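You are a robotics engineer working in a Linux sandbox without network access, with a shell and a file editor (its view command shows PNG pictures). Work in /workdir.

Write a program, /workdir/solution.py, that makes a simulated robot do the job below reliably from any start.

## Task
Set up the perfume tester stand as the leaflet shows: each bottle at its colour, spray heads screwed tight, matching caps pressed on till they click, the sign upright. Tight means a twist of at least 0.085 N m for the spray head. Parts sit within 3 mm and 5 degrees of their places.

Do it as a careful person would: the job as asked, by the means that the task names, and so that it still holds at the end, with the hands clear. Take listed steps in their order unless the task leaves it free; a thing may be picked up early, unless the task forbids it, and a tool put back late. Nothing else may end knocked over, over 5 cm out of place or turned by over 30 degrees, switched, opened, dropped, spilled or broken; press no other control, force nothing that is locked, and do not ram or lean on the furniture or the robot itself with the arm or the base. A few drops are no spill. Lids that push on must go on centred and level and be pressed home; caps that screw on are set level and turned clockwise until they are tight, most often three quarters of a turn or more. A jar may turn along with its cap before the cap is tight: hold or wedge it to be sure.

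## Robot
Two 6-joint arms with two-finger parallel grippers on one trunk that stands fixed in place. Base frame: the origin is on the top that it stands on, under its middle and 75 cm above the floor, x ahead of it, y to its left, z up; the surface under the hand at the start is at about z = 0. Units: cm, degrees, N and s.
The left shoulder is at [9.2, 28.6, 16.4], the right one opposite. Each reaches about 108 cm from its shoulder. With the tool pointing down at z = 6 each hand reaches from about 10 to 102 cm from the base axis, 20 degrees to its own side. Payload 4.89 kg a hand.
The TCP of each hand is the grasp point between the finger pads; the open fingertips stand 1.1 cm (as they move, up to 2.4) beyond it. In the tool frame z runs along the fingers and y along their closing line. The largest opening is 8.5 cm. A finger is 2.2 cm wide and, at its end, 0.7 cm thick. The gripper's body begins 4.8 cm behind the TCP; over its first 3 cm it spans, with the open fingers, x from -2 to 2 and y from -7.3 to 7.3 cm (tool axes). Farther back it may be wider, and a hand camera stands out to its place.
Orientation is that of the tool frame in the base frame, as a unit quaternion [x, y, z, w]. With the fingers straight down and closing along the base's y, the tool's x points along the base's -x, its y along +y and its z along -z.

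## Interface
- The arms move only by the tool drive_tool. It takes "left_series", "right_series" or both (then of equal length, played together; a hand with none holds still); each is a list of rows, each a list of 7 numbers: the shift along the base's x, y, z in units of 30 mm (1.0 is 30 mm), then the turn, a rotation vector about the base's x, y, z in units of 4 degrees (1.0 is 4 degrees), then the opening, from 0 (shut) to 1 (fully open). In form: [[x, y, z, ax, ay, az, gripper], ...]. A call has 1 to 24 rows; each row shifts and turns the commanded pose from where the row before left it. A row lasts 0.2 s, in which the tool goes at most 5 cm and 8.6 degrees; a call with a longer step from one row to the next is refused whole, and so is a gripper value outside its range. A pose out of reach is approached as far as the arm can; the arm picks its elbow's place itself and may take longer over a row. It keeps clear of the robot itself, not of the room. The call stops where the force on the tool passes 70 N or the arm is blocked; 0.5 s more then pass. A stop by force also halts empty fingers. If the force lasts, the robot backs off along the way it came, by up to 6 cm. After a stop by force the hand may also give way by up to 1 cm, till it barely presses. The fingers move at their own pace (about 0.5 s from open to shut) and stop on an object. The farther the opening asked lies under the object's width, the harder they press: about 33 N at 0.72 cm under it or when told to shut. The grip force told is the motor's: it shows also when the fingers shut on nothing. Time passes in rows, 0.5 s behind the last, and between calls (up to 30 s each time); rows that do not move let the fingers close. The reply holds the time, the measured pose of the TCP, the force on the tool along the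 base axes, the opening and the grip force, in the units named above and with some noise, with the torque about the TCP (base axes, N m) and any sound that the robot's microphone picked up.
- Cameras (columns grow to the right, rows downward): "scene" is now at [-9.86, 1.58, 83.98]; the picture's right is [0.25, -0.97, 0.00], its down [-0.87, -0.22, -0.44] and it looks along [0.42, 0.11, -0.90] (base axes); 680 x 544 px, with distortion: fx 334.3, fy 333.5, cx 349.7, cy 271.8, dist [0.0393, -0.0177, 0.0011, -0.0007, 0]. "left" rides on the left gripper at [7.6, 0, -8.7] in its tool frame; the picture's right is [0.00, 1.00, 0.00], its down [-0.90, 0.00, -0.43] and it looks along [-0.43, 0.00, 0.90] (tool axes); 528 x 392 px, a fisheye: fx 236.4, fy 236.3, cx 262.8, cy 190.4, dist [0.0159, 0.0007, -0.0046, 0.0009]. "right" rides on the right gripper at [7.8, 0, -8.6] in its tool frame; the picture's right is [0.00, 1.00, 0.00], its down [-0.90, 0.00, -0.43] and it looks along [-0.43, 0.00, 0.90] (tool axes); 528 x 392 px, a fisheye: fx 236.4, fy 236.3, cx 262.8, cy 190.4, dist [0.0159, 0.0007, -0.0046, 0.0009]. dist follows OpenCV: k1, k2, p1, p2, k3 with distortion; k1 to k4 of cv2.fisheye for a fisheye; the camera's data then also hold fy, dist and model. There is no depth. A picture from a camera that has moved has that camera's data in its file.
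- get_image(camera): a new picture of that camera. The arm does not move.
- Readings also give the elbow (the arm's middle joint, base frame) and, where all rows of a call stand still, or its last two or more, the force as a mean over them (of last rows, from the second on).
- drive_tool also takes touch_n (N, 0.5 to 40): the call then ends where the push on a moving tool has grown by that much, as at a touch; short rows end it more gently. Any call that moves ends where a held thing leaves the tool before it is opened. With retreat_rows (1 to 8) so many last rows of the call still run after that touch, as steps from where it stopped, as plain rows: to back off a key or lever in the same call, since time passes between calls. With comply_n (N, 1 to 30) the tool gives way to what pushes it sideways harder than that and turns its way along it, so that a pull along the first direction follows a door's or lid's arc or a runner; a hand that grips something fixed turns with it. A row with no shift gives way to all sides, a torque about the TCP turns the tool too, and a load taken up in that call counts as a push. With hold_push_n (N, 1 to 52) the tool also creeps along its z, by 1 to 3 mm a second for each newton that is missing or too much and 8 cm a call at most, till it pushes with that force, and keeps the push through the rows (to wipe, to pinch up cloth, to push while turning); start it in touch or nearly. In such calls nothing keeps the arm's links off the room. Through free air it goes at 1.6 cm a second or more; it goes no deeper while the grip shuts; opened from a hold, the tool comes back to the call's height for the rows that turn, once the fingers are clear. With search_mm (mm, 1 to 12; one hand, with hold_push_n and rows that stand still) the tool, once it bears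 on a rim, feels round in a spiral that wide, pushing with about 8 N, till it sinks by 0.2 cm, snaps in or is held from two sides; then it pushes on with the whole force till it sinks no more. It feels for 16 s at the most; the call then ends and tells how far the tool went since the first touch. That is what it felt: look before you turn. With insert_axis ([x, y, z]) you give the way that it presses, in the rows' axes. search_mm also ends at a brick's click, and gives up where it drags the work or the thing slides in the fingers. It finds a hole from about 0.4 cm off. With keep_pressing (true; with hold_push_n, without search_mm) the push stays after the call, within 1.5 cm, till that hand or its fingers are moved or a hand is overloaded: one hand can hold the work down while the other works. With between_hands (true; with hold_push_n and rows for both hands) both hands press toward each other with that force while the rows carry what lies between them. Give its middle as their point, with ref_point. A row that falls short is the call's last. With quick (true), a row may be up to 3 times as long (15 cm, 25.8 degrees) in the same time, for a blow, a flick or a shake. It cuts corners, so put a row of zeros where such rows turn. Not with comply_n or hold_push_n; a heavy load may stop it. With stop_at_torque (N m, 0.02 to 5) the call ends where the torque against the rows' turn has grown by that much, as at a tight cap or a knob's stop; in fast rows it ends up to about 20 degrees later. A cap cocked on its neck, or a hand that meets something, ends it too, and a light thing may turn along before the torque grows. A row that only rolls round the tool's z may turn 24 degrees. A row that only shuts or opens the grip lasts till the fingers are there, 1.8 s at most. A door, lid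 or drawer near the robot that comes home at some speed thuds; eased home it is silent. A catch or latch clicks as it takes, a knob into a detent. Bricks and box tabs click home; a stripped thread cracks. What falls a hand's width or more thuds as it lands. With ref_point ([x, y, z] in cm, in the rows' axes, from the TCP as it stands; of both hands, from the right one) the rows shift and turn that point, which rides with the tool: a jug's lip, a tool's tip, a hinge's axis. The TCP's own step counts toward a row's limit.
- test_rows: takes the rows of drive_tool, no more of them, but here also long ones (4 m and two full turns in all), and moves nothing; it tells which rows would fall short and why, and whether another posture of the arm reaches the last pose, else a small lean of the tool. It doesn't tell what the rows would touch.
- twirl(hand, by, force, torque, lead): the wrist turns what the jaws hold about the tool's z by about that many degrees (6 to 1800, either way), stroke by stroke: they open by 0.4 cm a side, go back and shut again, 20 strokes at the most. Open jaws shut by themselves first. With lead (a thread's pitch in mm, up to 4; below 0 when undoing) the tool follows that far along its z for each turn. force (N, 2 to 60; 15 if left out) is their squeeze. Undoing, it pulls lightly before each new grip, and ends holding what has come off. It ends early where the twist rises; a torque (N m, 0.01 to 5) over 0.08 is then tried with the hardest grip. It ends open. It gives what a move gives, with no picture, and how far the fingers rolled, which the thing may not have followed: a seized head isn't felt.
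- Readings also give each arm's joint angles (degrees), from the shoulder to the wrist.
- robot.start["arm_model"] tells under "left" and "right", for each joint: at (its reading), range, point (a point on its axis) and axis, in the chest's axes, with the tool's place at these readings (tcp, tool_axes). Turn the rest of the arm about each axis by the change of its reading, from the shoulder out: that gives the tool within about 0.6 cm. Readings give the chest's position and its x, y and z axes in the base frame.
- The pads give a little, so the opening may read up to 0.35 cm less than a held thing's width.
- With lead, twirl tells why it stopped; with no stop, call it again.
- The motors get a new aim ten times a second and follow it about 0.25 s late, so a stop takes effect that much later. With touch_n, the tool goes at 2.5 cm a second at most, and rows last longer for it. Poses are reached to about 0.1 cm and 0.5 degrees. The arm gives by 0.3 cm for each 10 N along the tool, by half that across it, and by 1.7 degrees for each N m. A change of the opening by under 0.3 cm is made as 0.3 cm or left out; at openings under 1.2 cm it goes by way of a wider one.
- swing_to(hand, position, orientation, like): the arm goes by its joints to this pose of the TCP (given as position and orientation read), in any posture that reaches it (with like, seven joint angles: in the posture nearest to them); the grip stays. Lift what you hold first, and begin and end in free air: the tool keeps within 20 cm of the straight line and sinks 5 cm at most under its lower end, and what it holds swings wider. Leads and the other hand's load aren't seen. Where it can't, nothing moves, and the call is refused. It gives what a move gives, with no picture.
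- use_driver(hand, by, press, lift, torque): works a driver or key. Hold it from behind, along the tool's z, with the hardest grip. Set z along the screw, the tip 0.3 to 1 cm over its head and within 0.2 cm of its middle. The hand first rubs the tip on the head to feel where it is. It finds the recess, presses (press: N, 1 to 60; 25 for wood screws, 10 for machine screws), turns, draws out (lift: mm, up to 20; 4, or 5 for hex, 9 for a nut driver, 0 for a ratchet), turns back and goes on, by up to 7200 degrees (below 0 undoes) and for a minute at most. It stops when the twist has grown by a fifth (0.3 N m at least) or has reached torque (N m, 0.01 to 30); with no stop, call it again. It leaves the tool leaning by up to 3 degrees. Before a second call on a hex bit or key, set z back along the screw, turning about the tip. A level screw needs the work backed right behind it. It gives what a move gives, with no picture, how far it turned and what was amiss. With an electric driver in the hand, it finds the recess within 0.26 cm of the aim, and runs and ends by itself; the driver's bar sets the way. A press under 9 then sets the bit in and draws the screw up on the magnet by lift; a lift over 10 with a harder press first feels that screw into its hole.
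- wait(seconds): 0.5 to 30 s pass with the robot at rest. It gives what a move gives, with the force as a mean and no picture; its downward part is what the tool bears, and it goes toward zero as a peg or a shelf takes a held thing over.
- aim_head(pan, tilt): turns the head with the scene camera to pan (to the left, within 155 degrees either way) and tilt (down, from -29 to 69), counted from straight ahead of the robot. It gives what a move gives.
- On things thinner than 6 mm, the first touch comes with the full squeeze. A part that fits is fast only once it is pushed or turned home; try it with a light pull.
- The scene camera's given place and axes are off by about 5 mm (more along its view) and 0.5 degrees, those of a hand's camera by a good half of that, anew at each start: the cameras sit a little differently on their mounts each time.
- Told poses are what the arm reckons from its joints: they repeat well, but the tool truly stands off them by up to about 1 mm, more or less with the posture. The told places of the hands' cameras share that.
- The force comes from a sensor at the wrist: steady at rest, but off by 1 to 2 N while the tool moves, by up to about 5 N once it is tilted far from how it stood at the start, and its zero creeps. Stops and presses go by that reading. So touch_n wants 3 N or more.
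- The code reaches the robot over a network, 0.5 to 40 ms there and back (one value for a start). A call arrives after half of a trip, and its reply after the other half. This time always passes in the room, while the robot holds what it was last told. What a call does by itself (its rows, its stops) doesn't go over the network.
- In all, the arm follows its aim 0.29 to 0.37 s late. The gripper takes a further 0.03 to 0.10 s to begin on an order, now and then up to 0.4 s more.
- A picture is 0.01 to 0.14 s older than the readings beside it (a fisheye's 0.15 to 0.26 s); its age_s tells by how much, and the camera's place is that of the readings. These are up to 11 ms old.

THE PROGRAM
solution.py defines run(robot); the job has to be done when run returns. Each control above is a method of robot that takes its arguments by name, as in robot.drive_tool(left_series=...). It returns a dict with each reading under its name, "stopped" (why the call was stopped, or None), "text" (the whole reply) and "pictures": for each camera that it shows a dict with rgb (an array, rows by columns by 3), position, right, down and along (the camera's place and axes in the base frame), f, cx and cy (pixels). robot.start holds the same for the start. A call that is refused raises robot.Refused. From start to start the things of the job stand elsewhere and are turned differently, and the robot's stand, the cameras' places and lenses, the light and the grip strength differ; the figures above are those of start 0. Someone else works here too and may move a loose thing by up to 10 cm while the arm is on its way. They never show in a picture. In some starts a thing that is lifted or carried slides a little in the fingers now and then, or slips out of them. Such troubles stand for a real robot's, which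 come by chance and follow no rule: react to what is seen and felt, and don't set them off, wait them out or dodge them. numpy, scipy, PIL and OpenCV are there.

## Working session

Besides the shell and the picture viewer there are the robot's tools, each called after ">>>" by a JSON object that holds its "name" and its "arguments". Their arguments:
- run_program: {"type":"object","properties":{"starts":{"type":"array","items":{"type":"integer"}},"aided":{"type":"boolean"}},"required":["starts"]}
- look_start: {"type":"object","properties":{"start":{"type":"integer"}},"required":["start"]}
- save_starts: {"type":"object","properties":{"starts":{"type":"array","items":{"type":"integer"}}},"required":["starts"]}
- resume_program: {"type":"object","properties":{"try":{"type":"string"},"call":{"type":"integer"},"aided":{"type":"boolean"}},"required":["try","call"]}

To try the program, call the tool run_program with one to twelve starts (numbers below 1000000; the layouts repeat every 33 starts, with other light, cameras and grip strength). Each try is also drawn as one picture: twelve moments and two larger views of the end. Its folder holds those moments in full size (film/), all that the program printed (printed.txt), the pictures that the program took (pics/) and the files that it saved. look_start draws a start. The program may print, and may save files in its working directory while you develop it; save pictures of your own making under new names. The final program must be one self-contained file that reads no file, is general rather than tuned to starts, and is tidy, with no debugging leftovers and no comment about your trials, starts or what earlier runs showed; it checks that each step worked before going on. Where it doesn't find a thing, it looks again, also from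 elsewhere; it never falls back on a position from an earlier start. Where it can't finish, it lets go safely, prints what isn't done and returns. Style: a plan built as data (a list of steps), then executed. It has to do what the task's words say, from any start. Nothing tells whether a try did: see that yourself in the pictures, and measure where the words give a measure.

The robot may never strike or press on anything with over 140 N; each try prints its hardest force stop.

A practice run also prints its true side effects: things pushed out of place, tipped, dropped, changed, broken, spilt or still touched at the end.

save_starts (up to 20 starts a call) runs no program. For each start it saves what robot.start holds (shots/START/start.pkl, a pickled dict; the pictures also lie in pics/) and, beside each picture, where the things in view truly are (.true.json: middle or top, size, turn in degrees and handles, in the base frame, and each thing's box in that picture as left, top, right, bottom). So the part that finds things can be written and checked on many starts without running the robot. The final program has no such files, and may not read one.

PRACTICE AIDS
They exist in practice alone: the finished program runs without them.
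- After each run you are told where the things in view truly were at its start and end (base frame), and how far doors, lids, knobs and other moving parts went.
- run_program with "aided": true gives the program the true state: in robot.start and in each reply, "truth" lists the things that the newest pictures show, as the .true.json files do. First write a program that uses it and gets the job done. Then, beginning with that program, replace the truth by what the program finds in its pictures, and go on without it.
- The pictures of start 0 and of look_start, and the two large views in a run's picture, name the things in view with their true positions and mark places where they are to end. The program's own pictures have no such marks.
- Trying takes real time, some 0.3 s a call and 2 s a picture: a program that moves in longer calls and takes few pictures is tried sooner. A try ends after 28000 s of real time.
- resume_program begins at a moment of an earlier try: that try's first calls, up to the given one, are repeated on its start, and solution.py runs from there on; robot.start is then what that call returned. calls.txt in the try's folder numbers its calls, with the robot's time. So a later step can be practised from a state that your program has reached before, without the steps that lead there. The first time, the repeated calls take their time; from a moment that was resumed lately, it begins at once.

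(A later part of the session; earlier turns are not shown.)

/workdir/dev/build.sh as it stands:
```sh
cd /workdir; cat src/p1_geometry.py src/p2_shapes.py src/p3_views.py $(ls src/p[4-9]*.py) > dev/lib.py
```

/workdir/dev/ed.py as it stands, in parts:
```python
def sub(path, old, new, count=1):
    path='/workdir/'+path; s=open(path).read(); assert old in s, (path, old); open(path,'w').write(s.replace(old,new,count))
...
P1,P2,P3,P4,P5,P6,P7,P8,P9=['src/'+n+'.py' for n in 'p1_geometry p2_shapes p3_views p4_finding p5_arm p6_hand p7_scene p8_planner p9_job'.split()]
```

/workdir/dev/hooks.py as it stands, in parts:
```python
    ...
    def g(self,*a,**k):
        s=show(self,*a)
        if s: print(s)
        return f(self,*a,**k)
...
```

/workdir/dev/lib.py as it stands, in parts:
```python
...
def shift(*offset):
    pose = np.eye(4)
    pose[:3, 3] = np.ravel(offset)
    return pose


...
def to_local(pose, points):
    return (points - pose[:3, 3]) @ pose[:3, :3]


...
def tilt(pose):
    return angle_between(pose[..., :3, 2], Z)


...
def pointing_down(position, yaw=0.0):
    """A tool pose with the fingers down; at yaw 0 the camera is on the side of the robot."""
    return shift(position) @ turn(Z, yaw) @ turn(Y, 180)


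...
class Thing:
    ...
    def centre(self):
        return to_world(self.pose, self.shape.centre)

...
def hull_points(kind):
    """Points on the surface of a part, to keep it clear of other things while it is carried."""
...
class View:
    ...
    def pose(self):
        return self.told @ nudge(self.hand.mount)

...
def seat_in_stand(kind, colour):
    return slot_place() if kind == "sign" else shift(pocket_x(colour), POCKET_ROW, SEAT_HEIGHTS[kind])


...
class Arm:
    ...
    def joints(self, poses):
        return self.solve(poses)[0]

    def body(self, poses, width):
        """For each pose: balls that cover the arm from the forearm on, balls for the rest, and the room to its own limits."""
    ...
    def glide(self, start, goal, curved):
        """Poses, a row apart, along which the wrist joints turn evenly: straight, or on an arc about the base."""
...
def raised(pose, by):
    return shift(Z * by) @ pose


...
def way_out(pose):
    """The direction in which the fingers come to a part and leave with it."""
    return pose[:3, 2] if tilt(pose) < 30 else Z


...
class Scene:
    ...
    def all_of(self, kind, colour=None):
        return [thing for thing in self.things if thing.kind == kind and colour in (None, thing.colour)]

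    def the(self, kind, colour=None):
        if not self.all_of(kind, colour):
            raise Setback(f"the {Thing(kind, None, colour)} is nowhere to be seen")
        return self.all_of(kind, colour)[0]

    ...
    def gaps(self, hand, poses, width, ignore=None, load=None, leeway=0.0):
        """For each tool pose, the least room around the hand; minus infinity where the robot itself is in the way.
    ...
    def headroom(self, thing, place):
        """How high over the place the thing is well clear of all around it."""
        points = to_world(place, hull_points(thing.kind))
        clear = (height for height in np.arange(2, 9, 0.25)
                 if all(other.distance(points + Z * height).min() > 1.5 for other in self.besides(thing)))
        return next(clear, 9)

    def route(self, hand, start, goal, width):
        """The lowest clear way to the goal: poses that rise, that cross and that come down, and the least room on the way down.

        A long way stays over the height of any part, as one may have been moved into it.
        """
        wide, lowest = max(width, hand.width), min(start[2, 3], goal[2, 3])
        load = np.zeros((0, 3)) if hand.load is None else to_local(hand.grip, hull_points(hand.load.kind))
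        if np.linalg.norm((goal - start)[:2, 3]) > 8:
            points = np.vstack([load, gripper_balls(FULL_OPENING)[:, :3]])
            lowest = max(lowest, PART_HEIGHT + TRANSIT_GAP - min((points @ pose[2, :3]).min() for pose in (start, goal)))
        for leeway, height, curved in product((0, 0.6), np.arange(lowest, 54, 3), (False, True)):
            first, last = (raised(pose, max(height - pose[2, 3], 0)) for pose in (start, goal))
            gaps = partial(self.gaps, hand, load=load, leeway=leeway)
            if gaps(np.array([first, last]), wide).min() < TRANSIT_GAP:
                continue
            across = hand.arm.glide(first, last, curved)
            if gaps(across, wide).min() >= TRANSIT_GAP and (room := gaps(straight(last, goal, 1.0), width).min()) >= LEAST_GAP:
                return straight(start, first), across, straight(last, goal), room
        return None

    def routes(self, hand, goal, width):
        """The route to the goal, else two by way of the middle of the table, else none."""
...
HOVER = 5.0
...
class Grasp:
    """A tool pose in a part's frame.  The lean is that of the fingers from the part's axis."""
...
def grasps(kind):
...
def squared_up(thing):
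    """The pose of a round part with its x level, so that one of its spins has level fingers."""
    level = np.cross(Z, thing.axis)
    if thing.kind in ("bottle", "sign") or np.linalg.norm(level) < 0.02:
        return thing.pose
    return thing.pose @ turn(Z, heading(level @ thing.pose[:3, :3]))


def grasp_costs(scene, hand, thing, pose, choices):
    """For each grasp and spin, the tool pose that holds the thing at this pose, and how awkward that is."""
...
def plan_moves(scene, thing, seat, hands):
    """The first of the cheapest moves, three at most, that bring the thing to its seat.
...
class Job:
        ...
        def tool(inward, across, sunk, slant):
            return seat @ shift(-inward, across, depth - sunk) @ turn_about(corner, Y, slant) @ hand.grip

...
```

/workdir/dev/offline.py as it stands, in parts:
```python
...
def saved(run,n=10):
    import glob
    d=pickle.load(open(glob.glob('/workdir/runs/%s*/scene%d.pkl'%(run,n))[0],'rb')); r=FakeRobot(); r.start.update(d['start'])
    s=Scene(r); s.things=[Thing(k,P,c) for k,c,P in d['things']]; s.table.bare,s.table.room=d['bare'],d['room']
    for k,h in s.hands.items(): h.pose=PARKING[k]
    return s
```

```bash
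cd /workdir; grep -n "seat the green spray" runs/030_start187/trace.txt | head -3; awk '/## seat the green spray/{f=1} f' runs/030_start187/trace.txt | head -40 | cut -c1-200; ls runs/030_start187; cat src/p5*.py src/p6*.py
```

```text
85:## seat the green spray head t659/w997
95:seat the green spray head: the left hand has no clear way
101:## seat the green spray head t796/w1184
## seat the green spray head t659/w997
   v39 sign d [-0.08 -0.    0.  ] 0.4 s0.72 err [-0.08 -0.08 -0.11]
   v40 sign d [0.   0.03 0.  ] 0.2 s0.59 err [ 0.02 -0.05 -0.03]
   v41 spray head d [-0.02 -0.03  0.  ] 0.1 s0.78 err [-0.05 -0.08  0.  ]
  take left spray head(38.55,19.62,2.00|90) lean 0/90 w1.7 o3.1 g[-1.   3.1  5.3]
   v42 grip spray head d [-0.11  0.04 -0.02] [-0.  -0.   0.1] s0.34 err [-0.15  0.12 -0.03]
   . 714.9 {'touch_n': 4} z4.30 F [-0.1, 0.4, 1.5] row 7 (left): touch was asked; the commanded pose now lies o
  let go spray head(16.01,-19.04,1.24|90)
   v43 spray head d [ 0.19 -0.36  0.  ] 1.5 s0.74 err [-0.01 -0.16 -0.02]
  take left spray head(16.19,-19.36,1.18|90) lean 30/60 w2.4 o3.2 g[1.7 0.  6.3]
seat the green spray head: the left hand has no clear way
## surveyed t760/w1136 v 51 missing [] sign 1 seated 7
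   v51 grip spray head d [-0.1   0.02 -0.03] [0. 0. 0.] s0.61 err [ 0.06 -0.18 -0.01]
   . 772.7 {'touch_n': 4} z2.87 F [-1.1, 0.7, 1.7] row 6 (left): touch was asked; the commanded pose now lies o
  let go spray head(15.97,-18.98,1.21|90)
## surveyed t796/w1184 v 59 missing [] sign 1 seated 7
## seat the green spray head t796/w1184
   v59 spray head d [ 0.05 -0.01  0.  ] 0.3 s0.82 err [-0.04 -0.08 -0.01]
  take left spray head(16.16,-18.88,1.19|90) lean 29/60 w2.4 o3.5 g[1.7 0.  6.3]
seat the green spray head: the left hand has no clear way
## surveyed t842/w1255 v 67 missing [] sign 1 seated 7
   v67 grip spray head d [ 0.07  0.01 -0.33] [  0.  -17.8   0.1] s0.60 err [ 0.06 -0.01  0.5 ]
   . 853.8 {'touch_n': 4} z3.61 F [-0.8, 0.6, 1.8] row 5 (left): touch was asked; the commanded pose now lies o
  let go spray head(16.00,-18.93,1.48|90)
## surveyed t877/w1298 v 75 missing [] sign 1 seated 7
## seat the green spray head t877/w1298
   v75 spray head d [ 0.1  -0.02  0.  ] 0.5 s0.74 err [ 0.1  -0.12 -0.01]
  take left spray head(16.00,-18.82,1.19|90) lean 30/60 w2.4 o3.5 g[1.7 0.  6.3]
seat the green spray head: the left hand has no clear way
## surveyed t923/w1364 v 83 missing [] sign 1 seated 7
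   v83 grip spray head d [0.32 0.02 0.67] [ 0.  -0.1  0. ] s0.44 err [ 0.02 -0.23 -0.49]
  let go spray head(16.02,-18.97,1.10|90)
## surveyed t959/w1409 v 91 missing [] sign 1 seated 7
## seat the green spray head t959/w1409
   v91 spray head d [0.06 0.01 0.  ] 0.1 s0.78 err [-0.01 -0.06  0.01]
  take left spray head(15.89,-19.06,1.21|90) lean 30/60 w2.4 o3.5 g[1.7 0.  6.3]
seat the green spray head: the left hand has no clear way
## surveyed t1004/w1468 v 99 missing [] sign 1 seated 7
   v99 grip spray head d [-0.09 -0.01 -0.03] [0.  0.1 0. ] s0.64 err [ 0.04 -0.07  0.1 ]
   . 1016.4 {'touch_n': 4} z2.98 F [-1.1, 0.5, 2.5] row 5 (left): touch was asked; the commanded pose now lies o
calls.txt
film
film.png
log.pkl
pics
printed.txt
scene10.pkl
scene107.pkl
scene115.pkl
scene123.pkl
scene131.pkl
scene24.pkl
scene51.pkl
scene59.pkl
scene67.pkl
scene75.pkl
scene83.pkl
scene91.pkl
scene99.pkl
solution.py
trace.txt
# ---------------------------------------------------------------------------------- arm model

FULL_OPENING = 8.5
SELF_GAP, ARM_PADDING = 3.0, 2.0
ROW_SHIFT, ROW_TURN = 4.0, 7.5


def fingertip(width):
    """How far beyond the TCP the fingertips stand at this opening; they travel on an arc."""
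    return np.sqrt(5.75 ** 2 - (width / 2 - 0.57) ** 2) - 3.3


def between(a, b, count):
    return [np.add(a, np.subtract(b, a) * step) for step in np.linspace(0, 1, count)]


@lru_cache
def gripper_balls(width):
    """Rows of (x, y, z, radius) in the tool frame that cover the gripper and its camera."""
    half, tip = width / 2, fingertip(width)
    swing = np.arctan2(tip + 3.3, half - 0.57) - np.radians(49.9)
    crank = (3.06 + 3.15 * np.cos(swing) + 0.4 * np.sin(swing), -8.35 + 3.15 * np.sin(swing) - 0.4 * np.cos(swing))
    finger = [(x, half + y, tip - z, 0) for x, y, z in product((-1.1, -0.37, 0.37, 1.1), (0, 0.75), (0, 0.7, 1.6, 2.6, 3.7))]
    finger += [(x, half + 1.0, tip - z, 0.36) for x, z in product((-0.4, 0.4), (0.9, 1.8, 2.7, 3.6))]
    for x in (-0.8, 0.8):
        finger += between((x, half + 0.75, tip - 4.35, 0.6), (x, half + 1.7, tip - 4.5, 0.6), 2)
        finger += between((x, half + 2.5, tip - 4.8, 0.7), (x, *crank, 0.8), 5)
        finger += between((1.85 * x, 1.32, -7.6, 0.55), (1.85 * x, 0.75 * half + 0.9, tip - 5.9, 0.55), 4)
    finger += [(0, 2.7, -8.2, 1.6), (0, 1.0, -6.3, 1.6), (-4.8, 1.0, -9.0, 1.1), (-4.8, 1.0, -11.0, 1.1),
               (7.3, 0.7, -9.7, 1.3), (8.4, 0.7, -9.0, 1.2), (8.8, 0.7, -10.2, 1.3), (5.2, 0.4, -11.4, 0.8)]
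    body = [(2.9 * np.cos(a), 2.9 * np.sin(a), -11.0, 1.0) for a in np.arange(12) * np.pi / 6]
    body += [(0, 0, -z, 3.95) for z in (13.5, 16, 18.5, 21)]
    return np.vstack([finger, np.multiply(finger, (1, -1, 1, 1)), body])


def placed(poses, balls):
    """The balls, given in the tool frame, at each of the poses."""
    return np.concatenate([to_world(poses, balls[:, :3]), np.broadcast_to(balls[:, 3:], (len(poses), len(balls), 1))], axis=2)


def balls_along(a, b, radius, count):
    """Balls along the line from a to b, for many such lines at once."""
    centres = a[:, None] + (b - a)[:, None] * np.linspace(0, 1, count)[:, None]
    return np.concatenate([centres, np.full((len(a), count, 1), radius)], axis=2)


def gap_to_rod(balls, a, b, radius):
    """The smallest gap between each set of balls and its rod from a to b."""
    offsets, rod = balls[..., :3] - a[:, None], b - a
    along = np.clip(offsets @ (rod / (rod ** 2).sum(1, keepdims=True))[..., None], 0, 1)
    offsets -= along * rod[:, None]
    return (np.sqrt(np.einsum("...i,...i", offsets, offsets)) - balls[..., 3]).min(1) - radius


class Arm:
    """Closed-form kinematics of one arm, elbow up, for many tool poses at once."""

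    def __init__(self, name, start):
        model = start["arm_model"][name]
        base, shoulder, _, elbow, wrist, fork, flange = np.array(model["point"])
        across, roll = np.array(model["axis"])[[1, 5]]
        self.side, self.padding = 1 if name == "left" else -1, ARM_PADDING
        self.base = base + start["chest position"]
        self.limits = np.delete(np.array(model["range"]), 2, axis=0)
        self.upper, self.fore = (np.linalg.norm(np.cross(link, across)) for link in (elbow - shoulder, wrist - elbow))
        self.offset, self.link = abs((fork - base) @ across), abs((flange - fork) @ roll)
        self.tool = np.linalg.norm(np.cross(model["tcp"] - fork, roll))

    def solve(self, poses):
        """Joint angles (NaN out of reach), and the directions and points that lay the arm out."""
        tool_x, tool_z = poses[:, :3, 0], poses[:, :3, 2]
        wrist = poses[:, :3, 3] - self.tool * tool_z - self.base
        with np.errstate(invalid="ignore"):
            bearing = np.arctan2(wrist[:, 1], wrist[:, 0]) + self.side * np.arcsin(self.offset / np.hypot(*wrist[:, :2].T))
            ahead = np.outer(np.cos(bearing), X) + np.outer(np.sin(bearing), Y)
            across = np.cross(Z, ahead)
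            link = unit(np.cross(tool_z, across))
            fork = wrist - self.link * link
            out, up = (fork * ahead).sum(1), fork[:, 2]
            bend = np.arccos((out ** 2 + up ** 2 - self.upper ** 2 - self.fore ** 2) / (2 * self.upper * self.fore))
        lean = np.arctan2(out, up) - np.arctan2(self.fore * np.sin(bend), self.upper + self.fore * np.cos(bend))
        joints = np.degrees(np.stack([
            -self.side * bearing, lean, bend, lean + bend + np.arctan2(link[:, 2], (link * ahead).sum(1)),
            np.pi / 2 + self.side * np.arcsin(np.clip((tool_z * across).sum(1), -1, 1)),
            self.side * np.arctan2((np.cross(link, tool_x) * tool_z).sum(1), -(link * tool_x).sum(1))], axis=1))
        elbow = self.upper * (ahead * np.sin(lean)[:, None] + np.outer(np.cos(lean), Z))
        return joints, -self.side * across, self.base + elbow, self.base + fork, self.base + wrist

    def joints(self, poses):
        return self.solve(poses)[0]

    def body(self, poses, width):
        """For each pose: balls that cover the arm from the forearm on, balls for the rest, and the room to its own limits."""
        joints, inward, elbow, fork, wrist = self.solve(poses)
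        base, backward = np.broadcast_to(self.base, elbow.shape), unit(fork - wrist)
        gripper, bulk = (placed(poses, balls) for balls in (gripper_balls(round(width, 1)), gripper_balls(FULL_OPENING)))
        knuckle, shoulder = fork - self.offset * inward, base + 13.8 * inward
        wrists = np.concatenate([balls_along(knuckle - inward, fork, 4.5, 5), balls_along(fork + 2 * backward, wrist, 4.5, 5),
                                 balls_along(wrist, wrist - 2 * poses[:, :3, 2], 4.5, 2)], axis=1)
        rods = [(base - 14 * Z, base + 2 * Z, 6.8, 4), (base + 4 * inward, base + 15.8 * inward, 6.2, 4),
                (shoulder, elbow + 13.8 * inward, 5.3, 10), (elbow + 2 * inward, elbow + 14 * inward, 6.0, 4),
                (elbow, knuckle, 4.3, 10)]
        gaps = [gap_to_rod(np.concatenate([bulk, wrists], axis=1), *rod[:3]) for rod in rods[:3]]
        gaps.append(gap_to_rod(bulk, *rods[4][:3]) + 0.3)
        rods[4] = (elbow, knuckle + 2.5 * unit(knuckle - elbow), 4.3, 10)  # its housing stands out beyond the joint
        links = np.concatenate([balls_along(*rod) for rod in rods], axis=1)
        angles = np.column_stack([joints - self.limits[:, 0] - 4, self.limits[:, 1] - 3 - joints, joints[:, 2] - 12,
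                                  68 - np.abs(joints[:, 4] - 90)])
        spare = np.minimum(angles.min(1) / 2, np.min(gaps, axis=0) - SELF_GAP)
        return np.concatenate([gripper, wrists, links[:, -7:]], axis=1), links[:, :-7], spare

    def glide(self, start, goal, curved):
        """Poses, a row apart, along which the wrist joints turn evenly: straight, or on an arc about the base."""
        ends = []
        for pose in (start, goal):
            offset, bearing = pose[:3, 3] - self.base, -self.side * self.joints(pose[None])[0, 0]
            wrist = Rotation.from_matrix((turn(Z, -bearing) @ pose @ turn(Y, 180))[:3, :3]).as_euler("YXZ", degrees=True)
            ends.append([*offset, heading(offset), np.hypot(*offset[:2]), bearing - heading(offset), *wrist])

        def poses_along(count):
            x, y, z, angle, radius, lead, *wrist = np.linspace(*ends, count + 1).T
            if curved:
                x, y = radius * np.cos(np.radians(angle)), radius * np.sin(np.radians(angle))
            poses = np.tile(np.eye(4), (count + 1, 1, 1))
            poses[:, :3, :3] = (Rotation.from_euler("Z", heading((x, y)) + lead, degrees=True)
                                * Rotation.from_euler("YXZ", np.column_stack(wrist), degrees=True)).as_matrix()
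            poses[:, :3, 3] = self.base + np.column_stack([x, y, z])
            return poses @ turn(Y, 180)

        probe = poses_along(24)
        return poses_along(int(np.ceil(24 * row_lengths(probe[:-1], probe[1:]).max() + 1e-6)))[1:]


def row_lengths(a, b, step=ROW_SHIFT):
    """How many rows it takes from pose a to pose b."""
    return np.maximum(np.linalg.norm(b[..., :3, 3] - a[..., :3, 3], axis=-1) / step,
                      np.linalg.norm(turn_between(a, b), axis=-1) / ROW_TURN)


def straight(start, goal, step=ROW_SHIFT):
    """Poses, a row apart, on the straight way from start to goal."""
    count = int(np.ceil(row_lengths(start, goal, step) + 1e-6))
    shares = np.arange(1, count + 1)[:, None] / count
    poses = np.tile(start, (count, 1, 1))
    poses[:, :3, :3] = Rotation.from_rotvec(shares * turn_between(start, goal), degrees=True).as_matrix() @ start[:3, :3]
    poses[:, :3, 3] += shares * (goal[:3, 3] - start[:3, 3])
    return poses


# ---------------------------------------------------------------------------------- hands

ROWS_PER_CALL = 22
GIVE = 0.045  # cm that the arm yields for each newton


def raised(pose, by):
    return shift(Z * by) @ pose


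class Hand:
    """One arm with its gripper and camera: its last readings, and what it holds.

    The grip is the tool's pose in the frame of the load.
    """

    def __init__(self, robot, name):
        self.robot, self.name, self.arm = robot, name, Arm(name, robot.start)
        self.mount, self.calibrated, self.touched = np.zeros(6), False, None
        self.opening, self.load, self.grip, self.held_width = FULL_OPENING, None, None, 0.0
        self.read(robot.start)
        self.eye = to_local(self.pose, np.array(robot.start["pictures"][name]["position"]))

    def read(self, reply):
        self.reply, self.width = reply, reply[f"{self.name}_width"]
        self.pose = shift(reply[f"{self.name}_position"])
        self.pose[:3, :3] = Rotation.from_quat(reply[f"{self.name}_orientation"]).as_matrix()
        if self.touched and any(sound in str(reply.get("heard")) for sound in ("click", "snap")):
            self.touched.clicked = True
        if self.load is None:
            return
        load, load.pose = self.load, self.pose @ inverse(self.grip)
        if self.width < 0.2:
            load.held, self.load = False, None
            raise Setback(f"the {load} slipped out of the fingers")
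        if abs(self.width - self.held_width) > 0.3:
            self.held_width = self.width
            raise Setback(f"the {load} shifted in the fingers")

    def call(self, control, **arguments):
        """Runs one of the robot's controls; gives the reason why it stopped early, if it did."""
        try:
            self.read(getattr(self.robot, control)(**arguments))
        except self.robot.Refused as refusal:
            raise Setback(f"the robot refused a move: {refusal}") from refusal
        return self.reply["stopped"]

    def send(self, poses, **options):
        """Drives through the poses, a row each, from where the tool is."""
        before = np.concatenate([self.pose[None], poses[:-1]])
        rows = np.column_stack([(poses - before)[:, :3, 3] / 3, turn_between(before, poses) / 4,
                                np.full(len(poses), self.opening / FULL_OPENING)])
        stopped = self.call("drive_tool", **{f"{self.name}_series": rows.tolist()}, **options)
        if "leant on" in self.reply["text"]:
            self.arm.padding += 1
            self.call("drive_tool", **{f"{self.name}_series": [[0, 0, 0.2, 0, 0, 0, rows[0, 6]]]})
            raise Setback(f"the {self.name} arm touched something")
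        return stopped

    def stay(self, rows=2, **options):
        return self.send(np.repeat(self.pose[None], rows, axis=0), **options)

    def follow(self, poses, **options):
        """Drives along the poses and comes to rest; gives the reason why it stopped early, if it did."""
        for first in range(0, len(poses), ROWS_PER_CALL):
            part = poses[first:first + ROWS_PER_CALL]
            stopped = self.send(np.concatenate([straight(self.pose, part[0]), part[1:], part[-1:]]), **options)
            if stopped:
                return stopped
            if row_lengths(self.pose, part[-1]) > 0.5:
                return "it fell short"
        return None

    def move(self, poses, **options):
        """Like follow, where any stop is a setback."""
        stopped = self.follow(poses, **options)
        if stopped:
            raise Setback(f"the {self.name} hand was stopped: {stopped}")

    def move_to(self, pose, step=ROW_SHIFT, **options):
        self.move(straight(self.pose, pose, step), **options)

    def feel_to(self, pose, force=4, step=0.3):
        """Goes slowly to the pose or till it touches something; gives how far short it ended."""
        self.follow(straight(self.pose, pose, step), touch_n=force)
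        return np.linalg.norm(pose[:3, 3] - self.pose[:3, 3])

    def push(self, force, rows=6, **options):
        """Pushes straight down, then eases off; gives the height that the tool got to."""
        self.stay(rows, hold_push_n=force, insert_axis=[0, 0, -1], **options)
        reached = self.pose
        self.send(raised(reached, GIVE * max(self.reply[f"{self.name}_force"][2], 0))[None])
        return reached[2, 3]

    def set_fingers(self, opening):
        self.opening = min(opening, FULL_OPENING)
        self.stay(1)

    def take(self, thing, grip, width):
        """Shuts the fingers on the thing and checks that they stop at its width."""
        opening = self.opening
        self.set_fingers(0)
        if abs(self.width - width) > 0.3:
            self.stay(3)
        if abs(self.width - width) > 0.3:
            found = self.width
            self.set_fingers(opening)
            raise Setback(f"the fingers shut to {found:.1f} cm on the {thing}")
        self.load, self.touched, self.grip, self.held_width = thing, thing, grip, self.width
        thing.pose, thing.held = self.pose @ inverse(grip), True

    def let_go(self, opening):
        self.load.held, self.load = False, None
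        self.set_fingers(opening)

    def look(self, close=True):
        return View(self.robot.get_image(camera=self.name)["pictures"][self.name], self, close)

    def check_grip(self, view, others):
        """Measures how the load really sits in the fingers: much as it did, slid down, or, a spray head, turned between the pads."""
        load, collar = self.load, to_world(self.load.pose, Z * COLLAR_TOP - Z)
        guesses = [(0, load.pose, EDGE_ON if load.kind == "sign" else IN_GRIP)]
        if load.kind != "sign":
            guesses += [(0.06, raised(load.pose, -sag), IN_GRIP) for sag in (0.4, 0.8, 1.2)]
        if load.kind == "head" and angle_between(load.axis, view.pose[:3, 3] - collar) > 17:  # not seen end on
            guesses += [(0.085, turn_about(collar, self.pose[:3, 1], angle) @ load.pose, PIVOTED) for angle in (-28, -16, -8, 8, 16, 28)]
        fits = [(doubt, *rated_fit([view], load.at(pose), others, spread, (5, 3, 2), self.pose)) for doubt, pose, spread in guesses]
        rating, pose = best_of((rating - doubt, pose) for doubt, rating, pose in fits)
        if rating < 0.22:
            raise Setback(f"the {load} doesn't sit in the fingers as it should")
        load.pose, self.grip = pose, inverse(pose) @ self.pose
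```

```bash
cd /workdir/dev; export OMP_NUM_THREADS=1; cat > t_187.py <<'EOF'
from offline import *
import sys
run,n=sys.argv[1],int(sys.argv[2])
s=saved(run,n); hand=s.hands['left']
stand=s.the('stand')
for t in s.things: print(t, t.centre, round(float(tilt(t.pose))))
head=min(s.all_of('head'),key=lambda t:t.centre[2])
seat=stand.pose@seat_in_stand('head','green')
m=plan_moves(s,head,seat,[hand]); print('cost',m.cost,m.last)
ch=grasps('head')
tools,costs=grasp_costs(s,hand,head,squared_up(head),ch); costs+=m.onward[:,None]
i=np.unravel_index(costs.argmin(),costs.shape); g=ch[i[0]]; tool=tools[i]; print(g.lean,g.pose[:3,3],tool[:3,3],costs[i])
hand.pose=shift(way_out(head.pose)*HOVER)@tool; hand.load=head; hand.grip=g.pose; hand.width=hand.held_width=g.width; head.held=True
print('joints now',hand.arm.joints(hand.pose[None]))
T,C=grasp_costs(s,hand,head,seat,[Grasp(hand.grip,hand.held_width,0)])
print('headroom',s.headroom(head,seat))
load=to_local(hand.grip,hull_points('head'))
for k in np.argsort(C[0])[:12]:
    if C[0,k]<np.inf:
        goal=raised(T[0,k],s.headroom(head,seat))
        print(k,round(C[0,k],2),goal[:3,3],hand.arm.joints(goal[None])[0],len(s.routes(hand,goal,hand.width)))
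        print('    ',s.gaps(hand,np.array([raised(goal,h) for h in range(0,36,3)]),hand.width,load=load,leeway=0.6))
print('start',s.gaps(hand,np.array([raised(hand.pose,h) for h in range(0,42,3)]),hand.width,load=load,leeway=0.6))
EOF
python t_187.py 030_start187 59
```

```text
stand [31.42 -9.82  1.8 ] 0
board [30.48 23.93  2.9 ] 0
pink bottle [29.63 -0.31  5.  ] 0
yellow bottle [30.03 -6.7   5.  ] 0
green bottle [ 30.82 -19.48   5.  ] 0
pink cap [21.24 27.51  2.71] 1
yellow cap [21.25 13.13  2.73] 0
blue cap [21.26 34.72  2.73] 0
green cap [21.35 18.64  2.71] 0
spray head [ 30.43 -13.09   6.6 ] 0
spray head [ 16.12 -18.87   1.19] 90
spray head [30.03 -6.7   6.6 ] 0
blue bottle [ 30.43 -13.09   5.  ] 0
spray head [29.63 -0.31  6.6 ] 0
sign [41.63 30.94  8.27] 5
cost 2.5637290974759606 True
60 [1.74 0.   6.31] [ 16.1  -16.38   2.95] 2.5637290974759606
joints now [[ 61.46  19.25 125.57 171.48  76.54 -24.87]]
headroom 7.0
38 1.1 [ 29.17 -20.03  16.71] [ 76.03  35.13  87.25 114.47 149.68 -80.86] 0
     [1.49 4.49 5.87 6.82 7.77 8.72 -inf -inf -inf -inf -inf -inf]
start [ 5.    8.    9.29 10.24 11.19 12.14 13.09 14.04 14.99 15.94 18.38 19.71 20.66 21.61]
```

```bash
cd /workdir/dev; export OMP_NUM_THREADS=1; cat >> t_187.py <<'EOF'
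k=np.argmin(C[0]); goal=raised(T[0,k],s.headroom(head,seat))
for start in (hand.pose,pointing_down((40,8,30))):
  for height in (20,26,31):
    for curved in (False,True):
        first,last=(raised(p,max(height-p[2,3],0)) for p in (start,goal))
        a=hand.arm.glide(first,last,curved)
        print(height,curved,s.gaps(hand,a,hand.width,load=load,leeway=0.6).round(1))
        print('    spare',hand.arm.body(a,hand.width)[2].round(1))
        print('    j5',hand.arm.joints(a)[:,4].round(0))
EOF
python t_187.py 030_start187 59 | tail -36; python t_187.py 030_start191 $(ls ../runs/030_start191 | grep scene | sed 's/scene//;s/.pkl//' | sort -n | tail -2 | head -1) | tail -42 | cut -c1-200 | head -24
```

```text
20 False [10.9 10.8 10.8 10.5 10.   9.6  9.3  9.1  9.2  9.3  9.5  9.4  8.5 -inf -inf  4.7  5. ]
    spare [ 6.5  6.3  6.1  5.9  5.7  5.1  4.2  3.3  2.4  1.5  0.7  0.  -0.5 -0.7 -0.7 -0.4  0.2]
    j5 [ 81.  86.  90.  94.  99. 103. 107. 111. 116. 120. 124. 128. 132. 137. 141. 145. 150.]
20 True [10.9 10.7 10.7 10.3  9.8  9.3  9.   8.8  8.9  9.1  9.4  8.5 -inf -inf  4.7  5. ]
    spare [ 6.5  6.2  6.   5.8  5.6  4.8  3.8  2.9  1.9  1.   0.2 -0.4 -0.7 -0.7 -0.4  0.2]
    j5 [ 81.  86.  91.  95. 100. 105. 109. 114. 118. 122. 127. 131. 136. 140. 145. 150.]
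26 False [12.8 12.7 12.7 12.4 11.9 11.5 11.2 11.  11.1 11.2 11.4 11.3 10.4 -inf -inf  7.3  6.9]
    spare [ 6.5  6.3  6.1  5.9  5.7  5.1  4.2  3.3  2.4  1.5  0.7  0.  -0.5 -0.7 -0.7 -0.4  0.2]
    j5 [ 81.  86.  90.  94.  99. 103. 107. 111. 116. 120. 124. 128. 132. 137. 141. 145. 150.]
26 True [12.8 12.6 12.6 12.2 11.7 11.2 10.9 10.7 10.8 11.  11.3 10.4 -inf -inf  7.3  6.9]
    spare [ 6.5  6.2  6.   5.8  5.6  4.8  3.8  2.9  1.9  1.   0.2 -0.4 -0.7 -0.7 -0.4  0.2]
    j5 [ 81.  86.  91.  95. 100. 105. 109. 114. 118. 122. 127. 131. 136. 140. 145. 150.]
31 False [14.4 14.3 14.3 14.  13.5 13.1 12.8 12.6 12.6 12.8 -inf -inf -inf -inf -inf  8.9  8.5]
    spare [ 6.5  6.3  6.1  5.9  5.7  5.1  4.2  3.3  2.4  1.5  0.7  0.  -0.5 -0.7 -0.7 -0.4  0.2]
    j5 [ 81.  86.  90.  94.  99. 103. 107. 111. 116. 120. 124. 128. 132. 137. 141. 145. 150.]
31 True [14.4 14.2 14.4 13.8 13.2 12.8 12.4 12.3 12.4 -inf -inf -inf -inf -inf  8.9  8.5]
    spare [ 6.5  6.2  6.   5.8  5.6  4.8  3.8  2.9  1.9  1.   0.2 -0.4 -0.7 -0.7 -0.4  0.2]
    j5 [ 81.  86.  91.  95. 100. 105. 109. 114. 118. 122. 127. 131. 136. 140. 145. 150.]
20 False [ 9.5  9.8 10.1 10.5 10.9 11.4 11.8 12.4 13.1 14.  14.9 15.9 15.3 14.7 14.2 13.6 -inf -inf -inf -inf -inf -inf -inf  5. ]
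    spare [ 6.   5.9  5.7  5.6  5.5  5.4  5.3  5.2  5.   4.5  3.5  2.6  1.7  0.9  0.1 -0.5 -0.9 -1.5 -1.8 -1.9 -1.7 -1.3 -0.6  0.2]
    j5 [ 92.  95.  97. 100. 102. 105. 107. 110. 112. 115. 117. 120. 122. 124. 127. 129. 132. 134. 137. 139. 142. 145. 147. 150.]
20 True [ 9.1  9.1  9.2  9.3  9.5  9.7 10.1 10.6 11.4 12.4 13.5 14.3 14.9 14.4 13.1 -inf -inf -inf -inf -inf -inf -inf  5. ]
    spare [ 6.   5.8  5.7  5.6  5.5  5.4  5.3  5.1  4.9  4.1  3.1  2.1  1.2  0.4 -0.3 -0.8 -1.4 -1.7 -1.9 -1.7 -1.3 -0.6  0.2]
    j5 [ 93.  95.  98. 100. 103. 105. 108. 111. 113. 116. 118. 121. 123. 126. 129. 131. 134. 136. 139. 142. 144. 147. 150.]
26 False [ 9.6 10.  10.4 10.8 11.3 11.8 12.4 13.  13.8 14.8 15.8 16.9 17.6 17.3 16.1 15.1 -inf -inf -inf -inf -inf -inf -inf  6.9]
    spare [ 6.   5.9  5.7  5.6  5.5  5.4  5.3  5.2  5.   4.5  3.5  2.6  1.7  0.9  0.1 -0.5 -0.9 -1.5 -1.8 -1.9 -1.7 -1.3 -0.6  0.2]
    j5 [ 92.  95.  97. 100. 102. 105. 107. 110. 112. 115. 117. 120. 122. 124. 127. 129. 132. 134. 137. 139. 142. 145. 147. 150.]
26 True [ 9.2  9.3  9.4  9.6  9.9 10.2 10.6 11.2 12.2 13.3 14.4 15.3 16.  15.8 14.4 -inf -inf -inf -inf -inf -inf -inf  6.9]
    spare [ 6.   5.8  5.7  5.6  5.5  5.4  5.3  5.1  4.9  4.1  3.1  2.1  1.2  0.4 -0.3 -0.8 -1.4 -1.7 -1.9 -1.7 -1.3 -0.6  0.2]
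    j5 [ 93.  95.  98. 100. 103. 105. 108. 111. 113. 116. 118. 121. 123. 126. 129. 131. 134. 136. 139. 142. 144. 147. 150.]
31 False [ 9.9 10.4 10.9 11.4 11.9 12.5 13.1 13.7 14.6 15.6 16.7 17.8 18.6 18.3 17.2 16.3 -inf -inf -inf -inf -inf -inf -inf  8.5]
    spare [ 6.   5.9  5.7  5.6  5.5  5.4  5.3  5.2  5.   4.5  3.5  2.6  1.7  0.9  0.1 -0.5 -0.9 -1.5 -1.8 -1.9 -1.7 -1.3 -0.6  0.2]
    j5 [ 92.  95.  97. 100. 102. 105. 107. 110. 112. 115. 117. 120. 122. 124. 127. 129. 132. 134. 137. 139. 142. 145. 147. 150.]
31 True [ 9.6  9.7  9.9 10.2 10.5 10.9 11.3 12.  13.  14.1 15.3 16.2 17.  16.9 15.7 -inf -inf -inf -inf -inf -inf -inf  8.5]
    spare [ 6.   5.8  5.7  5.6  5.5  5.4  5.3  5.1  4.9  4.1  3.1  2.1  1.2  0.4 -0.3 -0.8 -1.4 -1.7 -1.9 -1.7 -1.3 -0.6  0.2]
    j5 [ 93.  95.  98. 100. 103. 105. 108. 111. 113. 116. 118. 121. 123. 126. 129. 131. 134. 136. 139. 142. 144. 147. 150.]
60 [1.74 0.   6.31] [ 40.12 -11.39   2.92] 2.5888966517444305
joints now [[ 45.14  24.3  118.49 172.64  89.83  -0.3 ]]
headroom 7.0
38 1.1 [ 23.99 -18.16  16.71] [ 80.19  31.39  93.4  115.99 149.61 -79.83] 0
     [ 1.49  4.49 10.36 11.31 12.26 13.21 14.16 15.11 16.06  -inf  -inf  -inf]
start [ 3.53  7.78  9.53 10.48 11.43 12.38 13.33 14.28 15.23 16.18 17.13 18.27 19.34 20.7 ]
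20 False [12.6 13.7 13.9 13.7 13.5 13.4 13.3 13.3 12.5 11.4 11.1 10.8 10.5 -inf -inf -inf -inf -inf -inf  9.5]
    spare [ 5.9  5.8  5.7  5.5  5.4  5.   4.1  3.2  2.3  1.6  0.9  0.3 -0.4 -0.9 -1.3 -1.4 -1.4 -1.1 -0.6  0. ]
    j5 [ 93.  96.  99. 102. 105. 108. 111. 114. 117. 120. 123. 126. 129. 132. 135. 138. 141. 144. 147. 150.]
20 True [12.6 13.7 13.9 13.7 13.5 13.4 13.3 13.4 13.3 11.5 11.1 10.8 10.5 -inf -inf -inf -inf -inf -inf  9.5]
    spare [ 5.9  5.8  5.7  5.5  5.4  5.   4.1  3.2  2.3  1.6  0.9  0.3 -0.4 -0.9 -1.3 -1.4 -1.4 -1.1 -0.6  0. ]
    j5 [ 93.  96.  99. 102. 105. 108. 111. 114. 117. 120. 123. 126. 129. 132. 135. 138. 141. 144. 147. 150.]
26 False [14.5 15.6 16.7 17.4 18.2 17.9 17.3 16.8 16.4 15.8 15.  14.1 13.4 -inf -inf -inf -inf -inf -inf 11.4]
    spare [ 5.9  5.8  5.7  5.5  5.4  5.   4.1  3.2  2.3  1.6  0.9  0.3 -0.4 -0.9 -1.3 -1.4 -1.4 -1.1 -0.6  0. ]
    j5 [ 93.  96.  99. 102. 105. 108. 111. 114. 117. 120. 123. 126. 129. 132. 135. 138. 141. 144. 147. 150.]
26 True [14.5 15.6 16.8 17.5 18.3 17.6 16.9 16.3 15.9 15.4 14.5 13.6 13.  -inf -inf -inf -inf -inf -inf 11.4]
    spare [ 5.9  5.8  5.7  5.5  5.4  5.   4.1  3.2  2.3  1.6  0.9  0.3 -0.4 -0.9 -1.3 -1.4 -1.4 -1.1 -0.6  0. ]
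    j5 [ 93.  96.  99. 102. 105. 108. 111. 114. 117. 120. 123. 126. 129. 132. 135. 138. 141. 144. 147. 150.]
31 False [16.1 17.2 18.3 19.  19.8 19.5 18.9 18.4 18.  17.4 16.6 15.7 15.  -inf -inf -inf -inf -inf -inf 13. ]
    spare [ 5.9  5.8  5.7  5.5  5.4  5.   4.1  3.2  2.3  1.6  0.9  0.3 -0.4 -0.9 -1.3 -1.4 -1.4 -1.1 -0.6  0. ]
    j5 [ 93.  96.  99. 102. 105. 108. 111. 114. 117. 120. 123. 126. 129. 132. 135. 138. 141. 144. 147. 150.]
31 True [16.1 17.2 18.3 19.1 19.9 19.1 18.4 17.9 17.5 16.9 16.1 15.2 14.5 -inf -inf -inf -inf -inf -inf 13. ]
    spare [ 5.9  5.8  5.7  5.5  5.4  5.   4.1  3.2  2.3  1.6  0.9  0.3 -0.4 -0.9 -1.3 -1.4 -1.4 -1.1 -0.6  0. ]
    j5 [ 93.  96.  99. 102. 105. 108. 111. 114. 117. 120. 123. 126. 129. 132. 135. 138. 141. 144. 147. 150.]
```

```bash
cd /workdir/dev; export OMP_NUM_THREADS=1; cat ed.py | head -20; python - <<'EOF'
from ed import *
sub(P5,'''    def glide(self, start, goal, curved):
        """Poses, a row apart, along which the wrist joints turn evenly: straight, or on an arc about the base."""
''','''    def glide(self, start, goal, curved, staged):
        """Poses, a row apart, along which the wrist joints turn evenly: straight, or on an arc about the base.

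        When staged, the tool rolls only while it doesn't lean sideways, which keeps its camera off the forearm.
        """
''')
sub(P5,'''            x, y, z, angle, radius, lead, *wrist = np.linspace(*ends, count + 1).T
''','''            x, y, z, angle, radius, lead, pitch, sideways, roll = np.linspace(*ends, count + 1).T
            if staged:
                sideways, roll = (np.interp(np.linspace(0, 3, count + 1), range(4), stages)
                                  for stages in ((sideways[0], 0, 0, sideways[-1]), roll[[0, 0, -1, -1]]))
''')
sub(P5,'np.column_stack(wrist)','np.column_stack([pitch, sideways, roll])')
sub(P7,'''for leeway, height, curved in product((0, 0.6), np.arange(lowest, 54, 3), (False, True)):''','''for leeway, staged, height, curved in product((0, 0.6), (False, True), np.arange(lowest, 54, 3), (False, True)):''')
sub(P7,'glide(first, last, curved)','glide(first, last, curved, staged)')
EOF
cd ..; sh dev/build.sh; cd dev; sed -i '/^k=np.argmin/,$d' t_187.py; python t_187.py 030_start187 59 | tail -4;  python t_187.py 030_start191 $(ls ../runs/030_start191 | grep scene | sed 's/scene//;s/.pkl//' | sort -n | tail -2 | head -1) | tail -4
```

```text
def sub(path, old, new, count=1):
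    path='/workdir/'+path; s=open(path).read(); assert old in s, (path, old); open(path,'w').write(s.replace(old,new,count))
def between(path, a, b, new):
    path='/workdir/'+path; s=open(path).read(); i=s.index(a); j=s.index(b,i+1) if b else len(s); open(path,'w').write(s[:i]+new+s[j:])
P1,P2,P3,P4,P5,P6,P7,P8,P9=['src/'+n+'.py' for n in 'p1_geometry p2_shapes p3_views p4_finding p5_arm p6_hand p7_scene p8_planner p9_job'.split()]
headroom 7.0
38 1.1 [ 29.17 -20.03  16.71] [ 76.03  35.13  87.25 114.47 149.68 -80.86] 1
     [1.49 4.49 5.87 6.82 7.77 8.72 -inf -inf -inf -inf -inf -inf]
start [ 5.    8.    9.29 10.24 11.19 12.14 13.09 14.04 14.99 15.94 18.38 19.71 20.66 21.61]
headroom 7.0
38 1.1 [ 23.99 -18.16  16.71] [ 80.19  31.39  93.4  115.99 149.61 -79.83] 1
     [ 1.49  4.49 10.36 11.31 12.26 13.21 14.16 15.11 16.06  -inf  -inf  -inf]
start [ 3.53  7.78  9.53 10.48 11.43 12.38 13.33 14.28 15.23 16.18 17.13 18.27 19.34 20.7 ]
```

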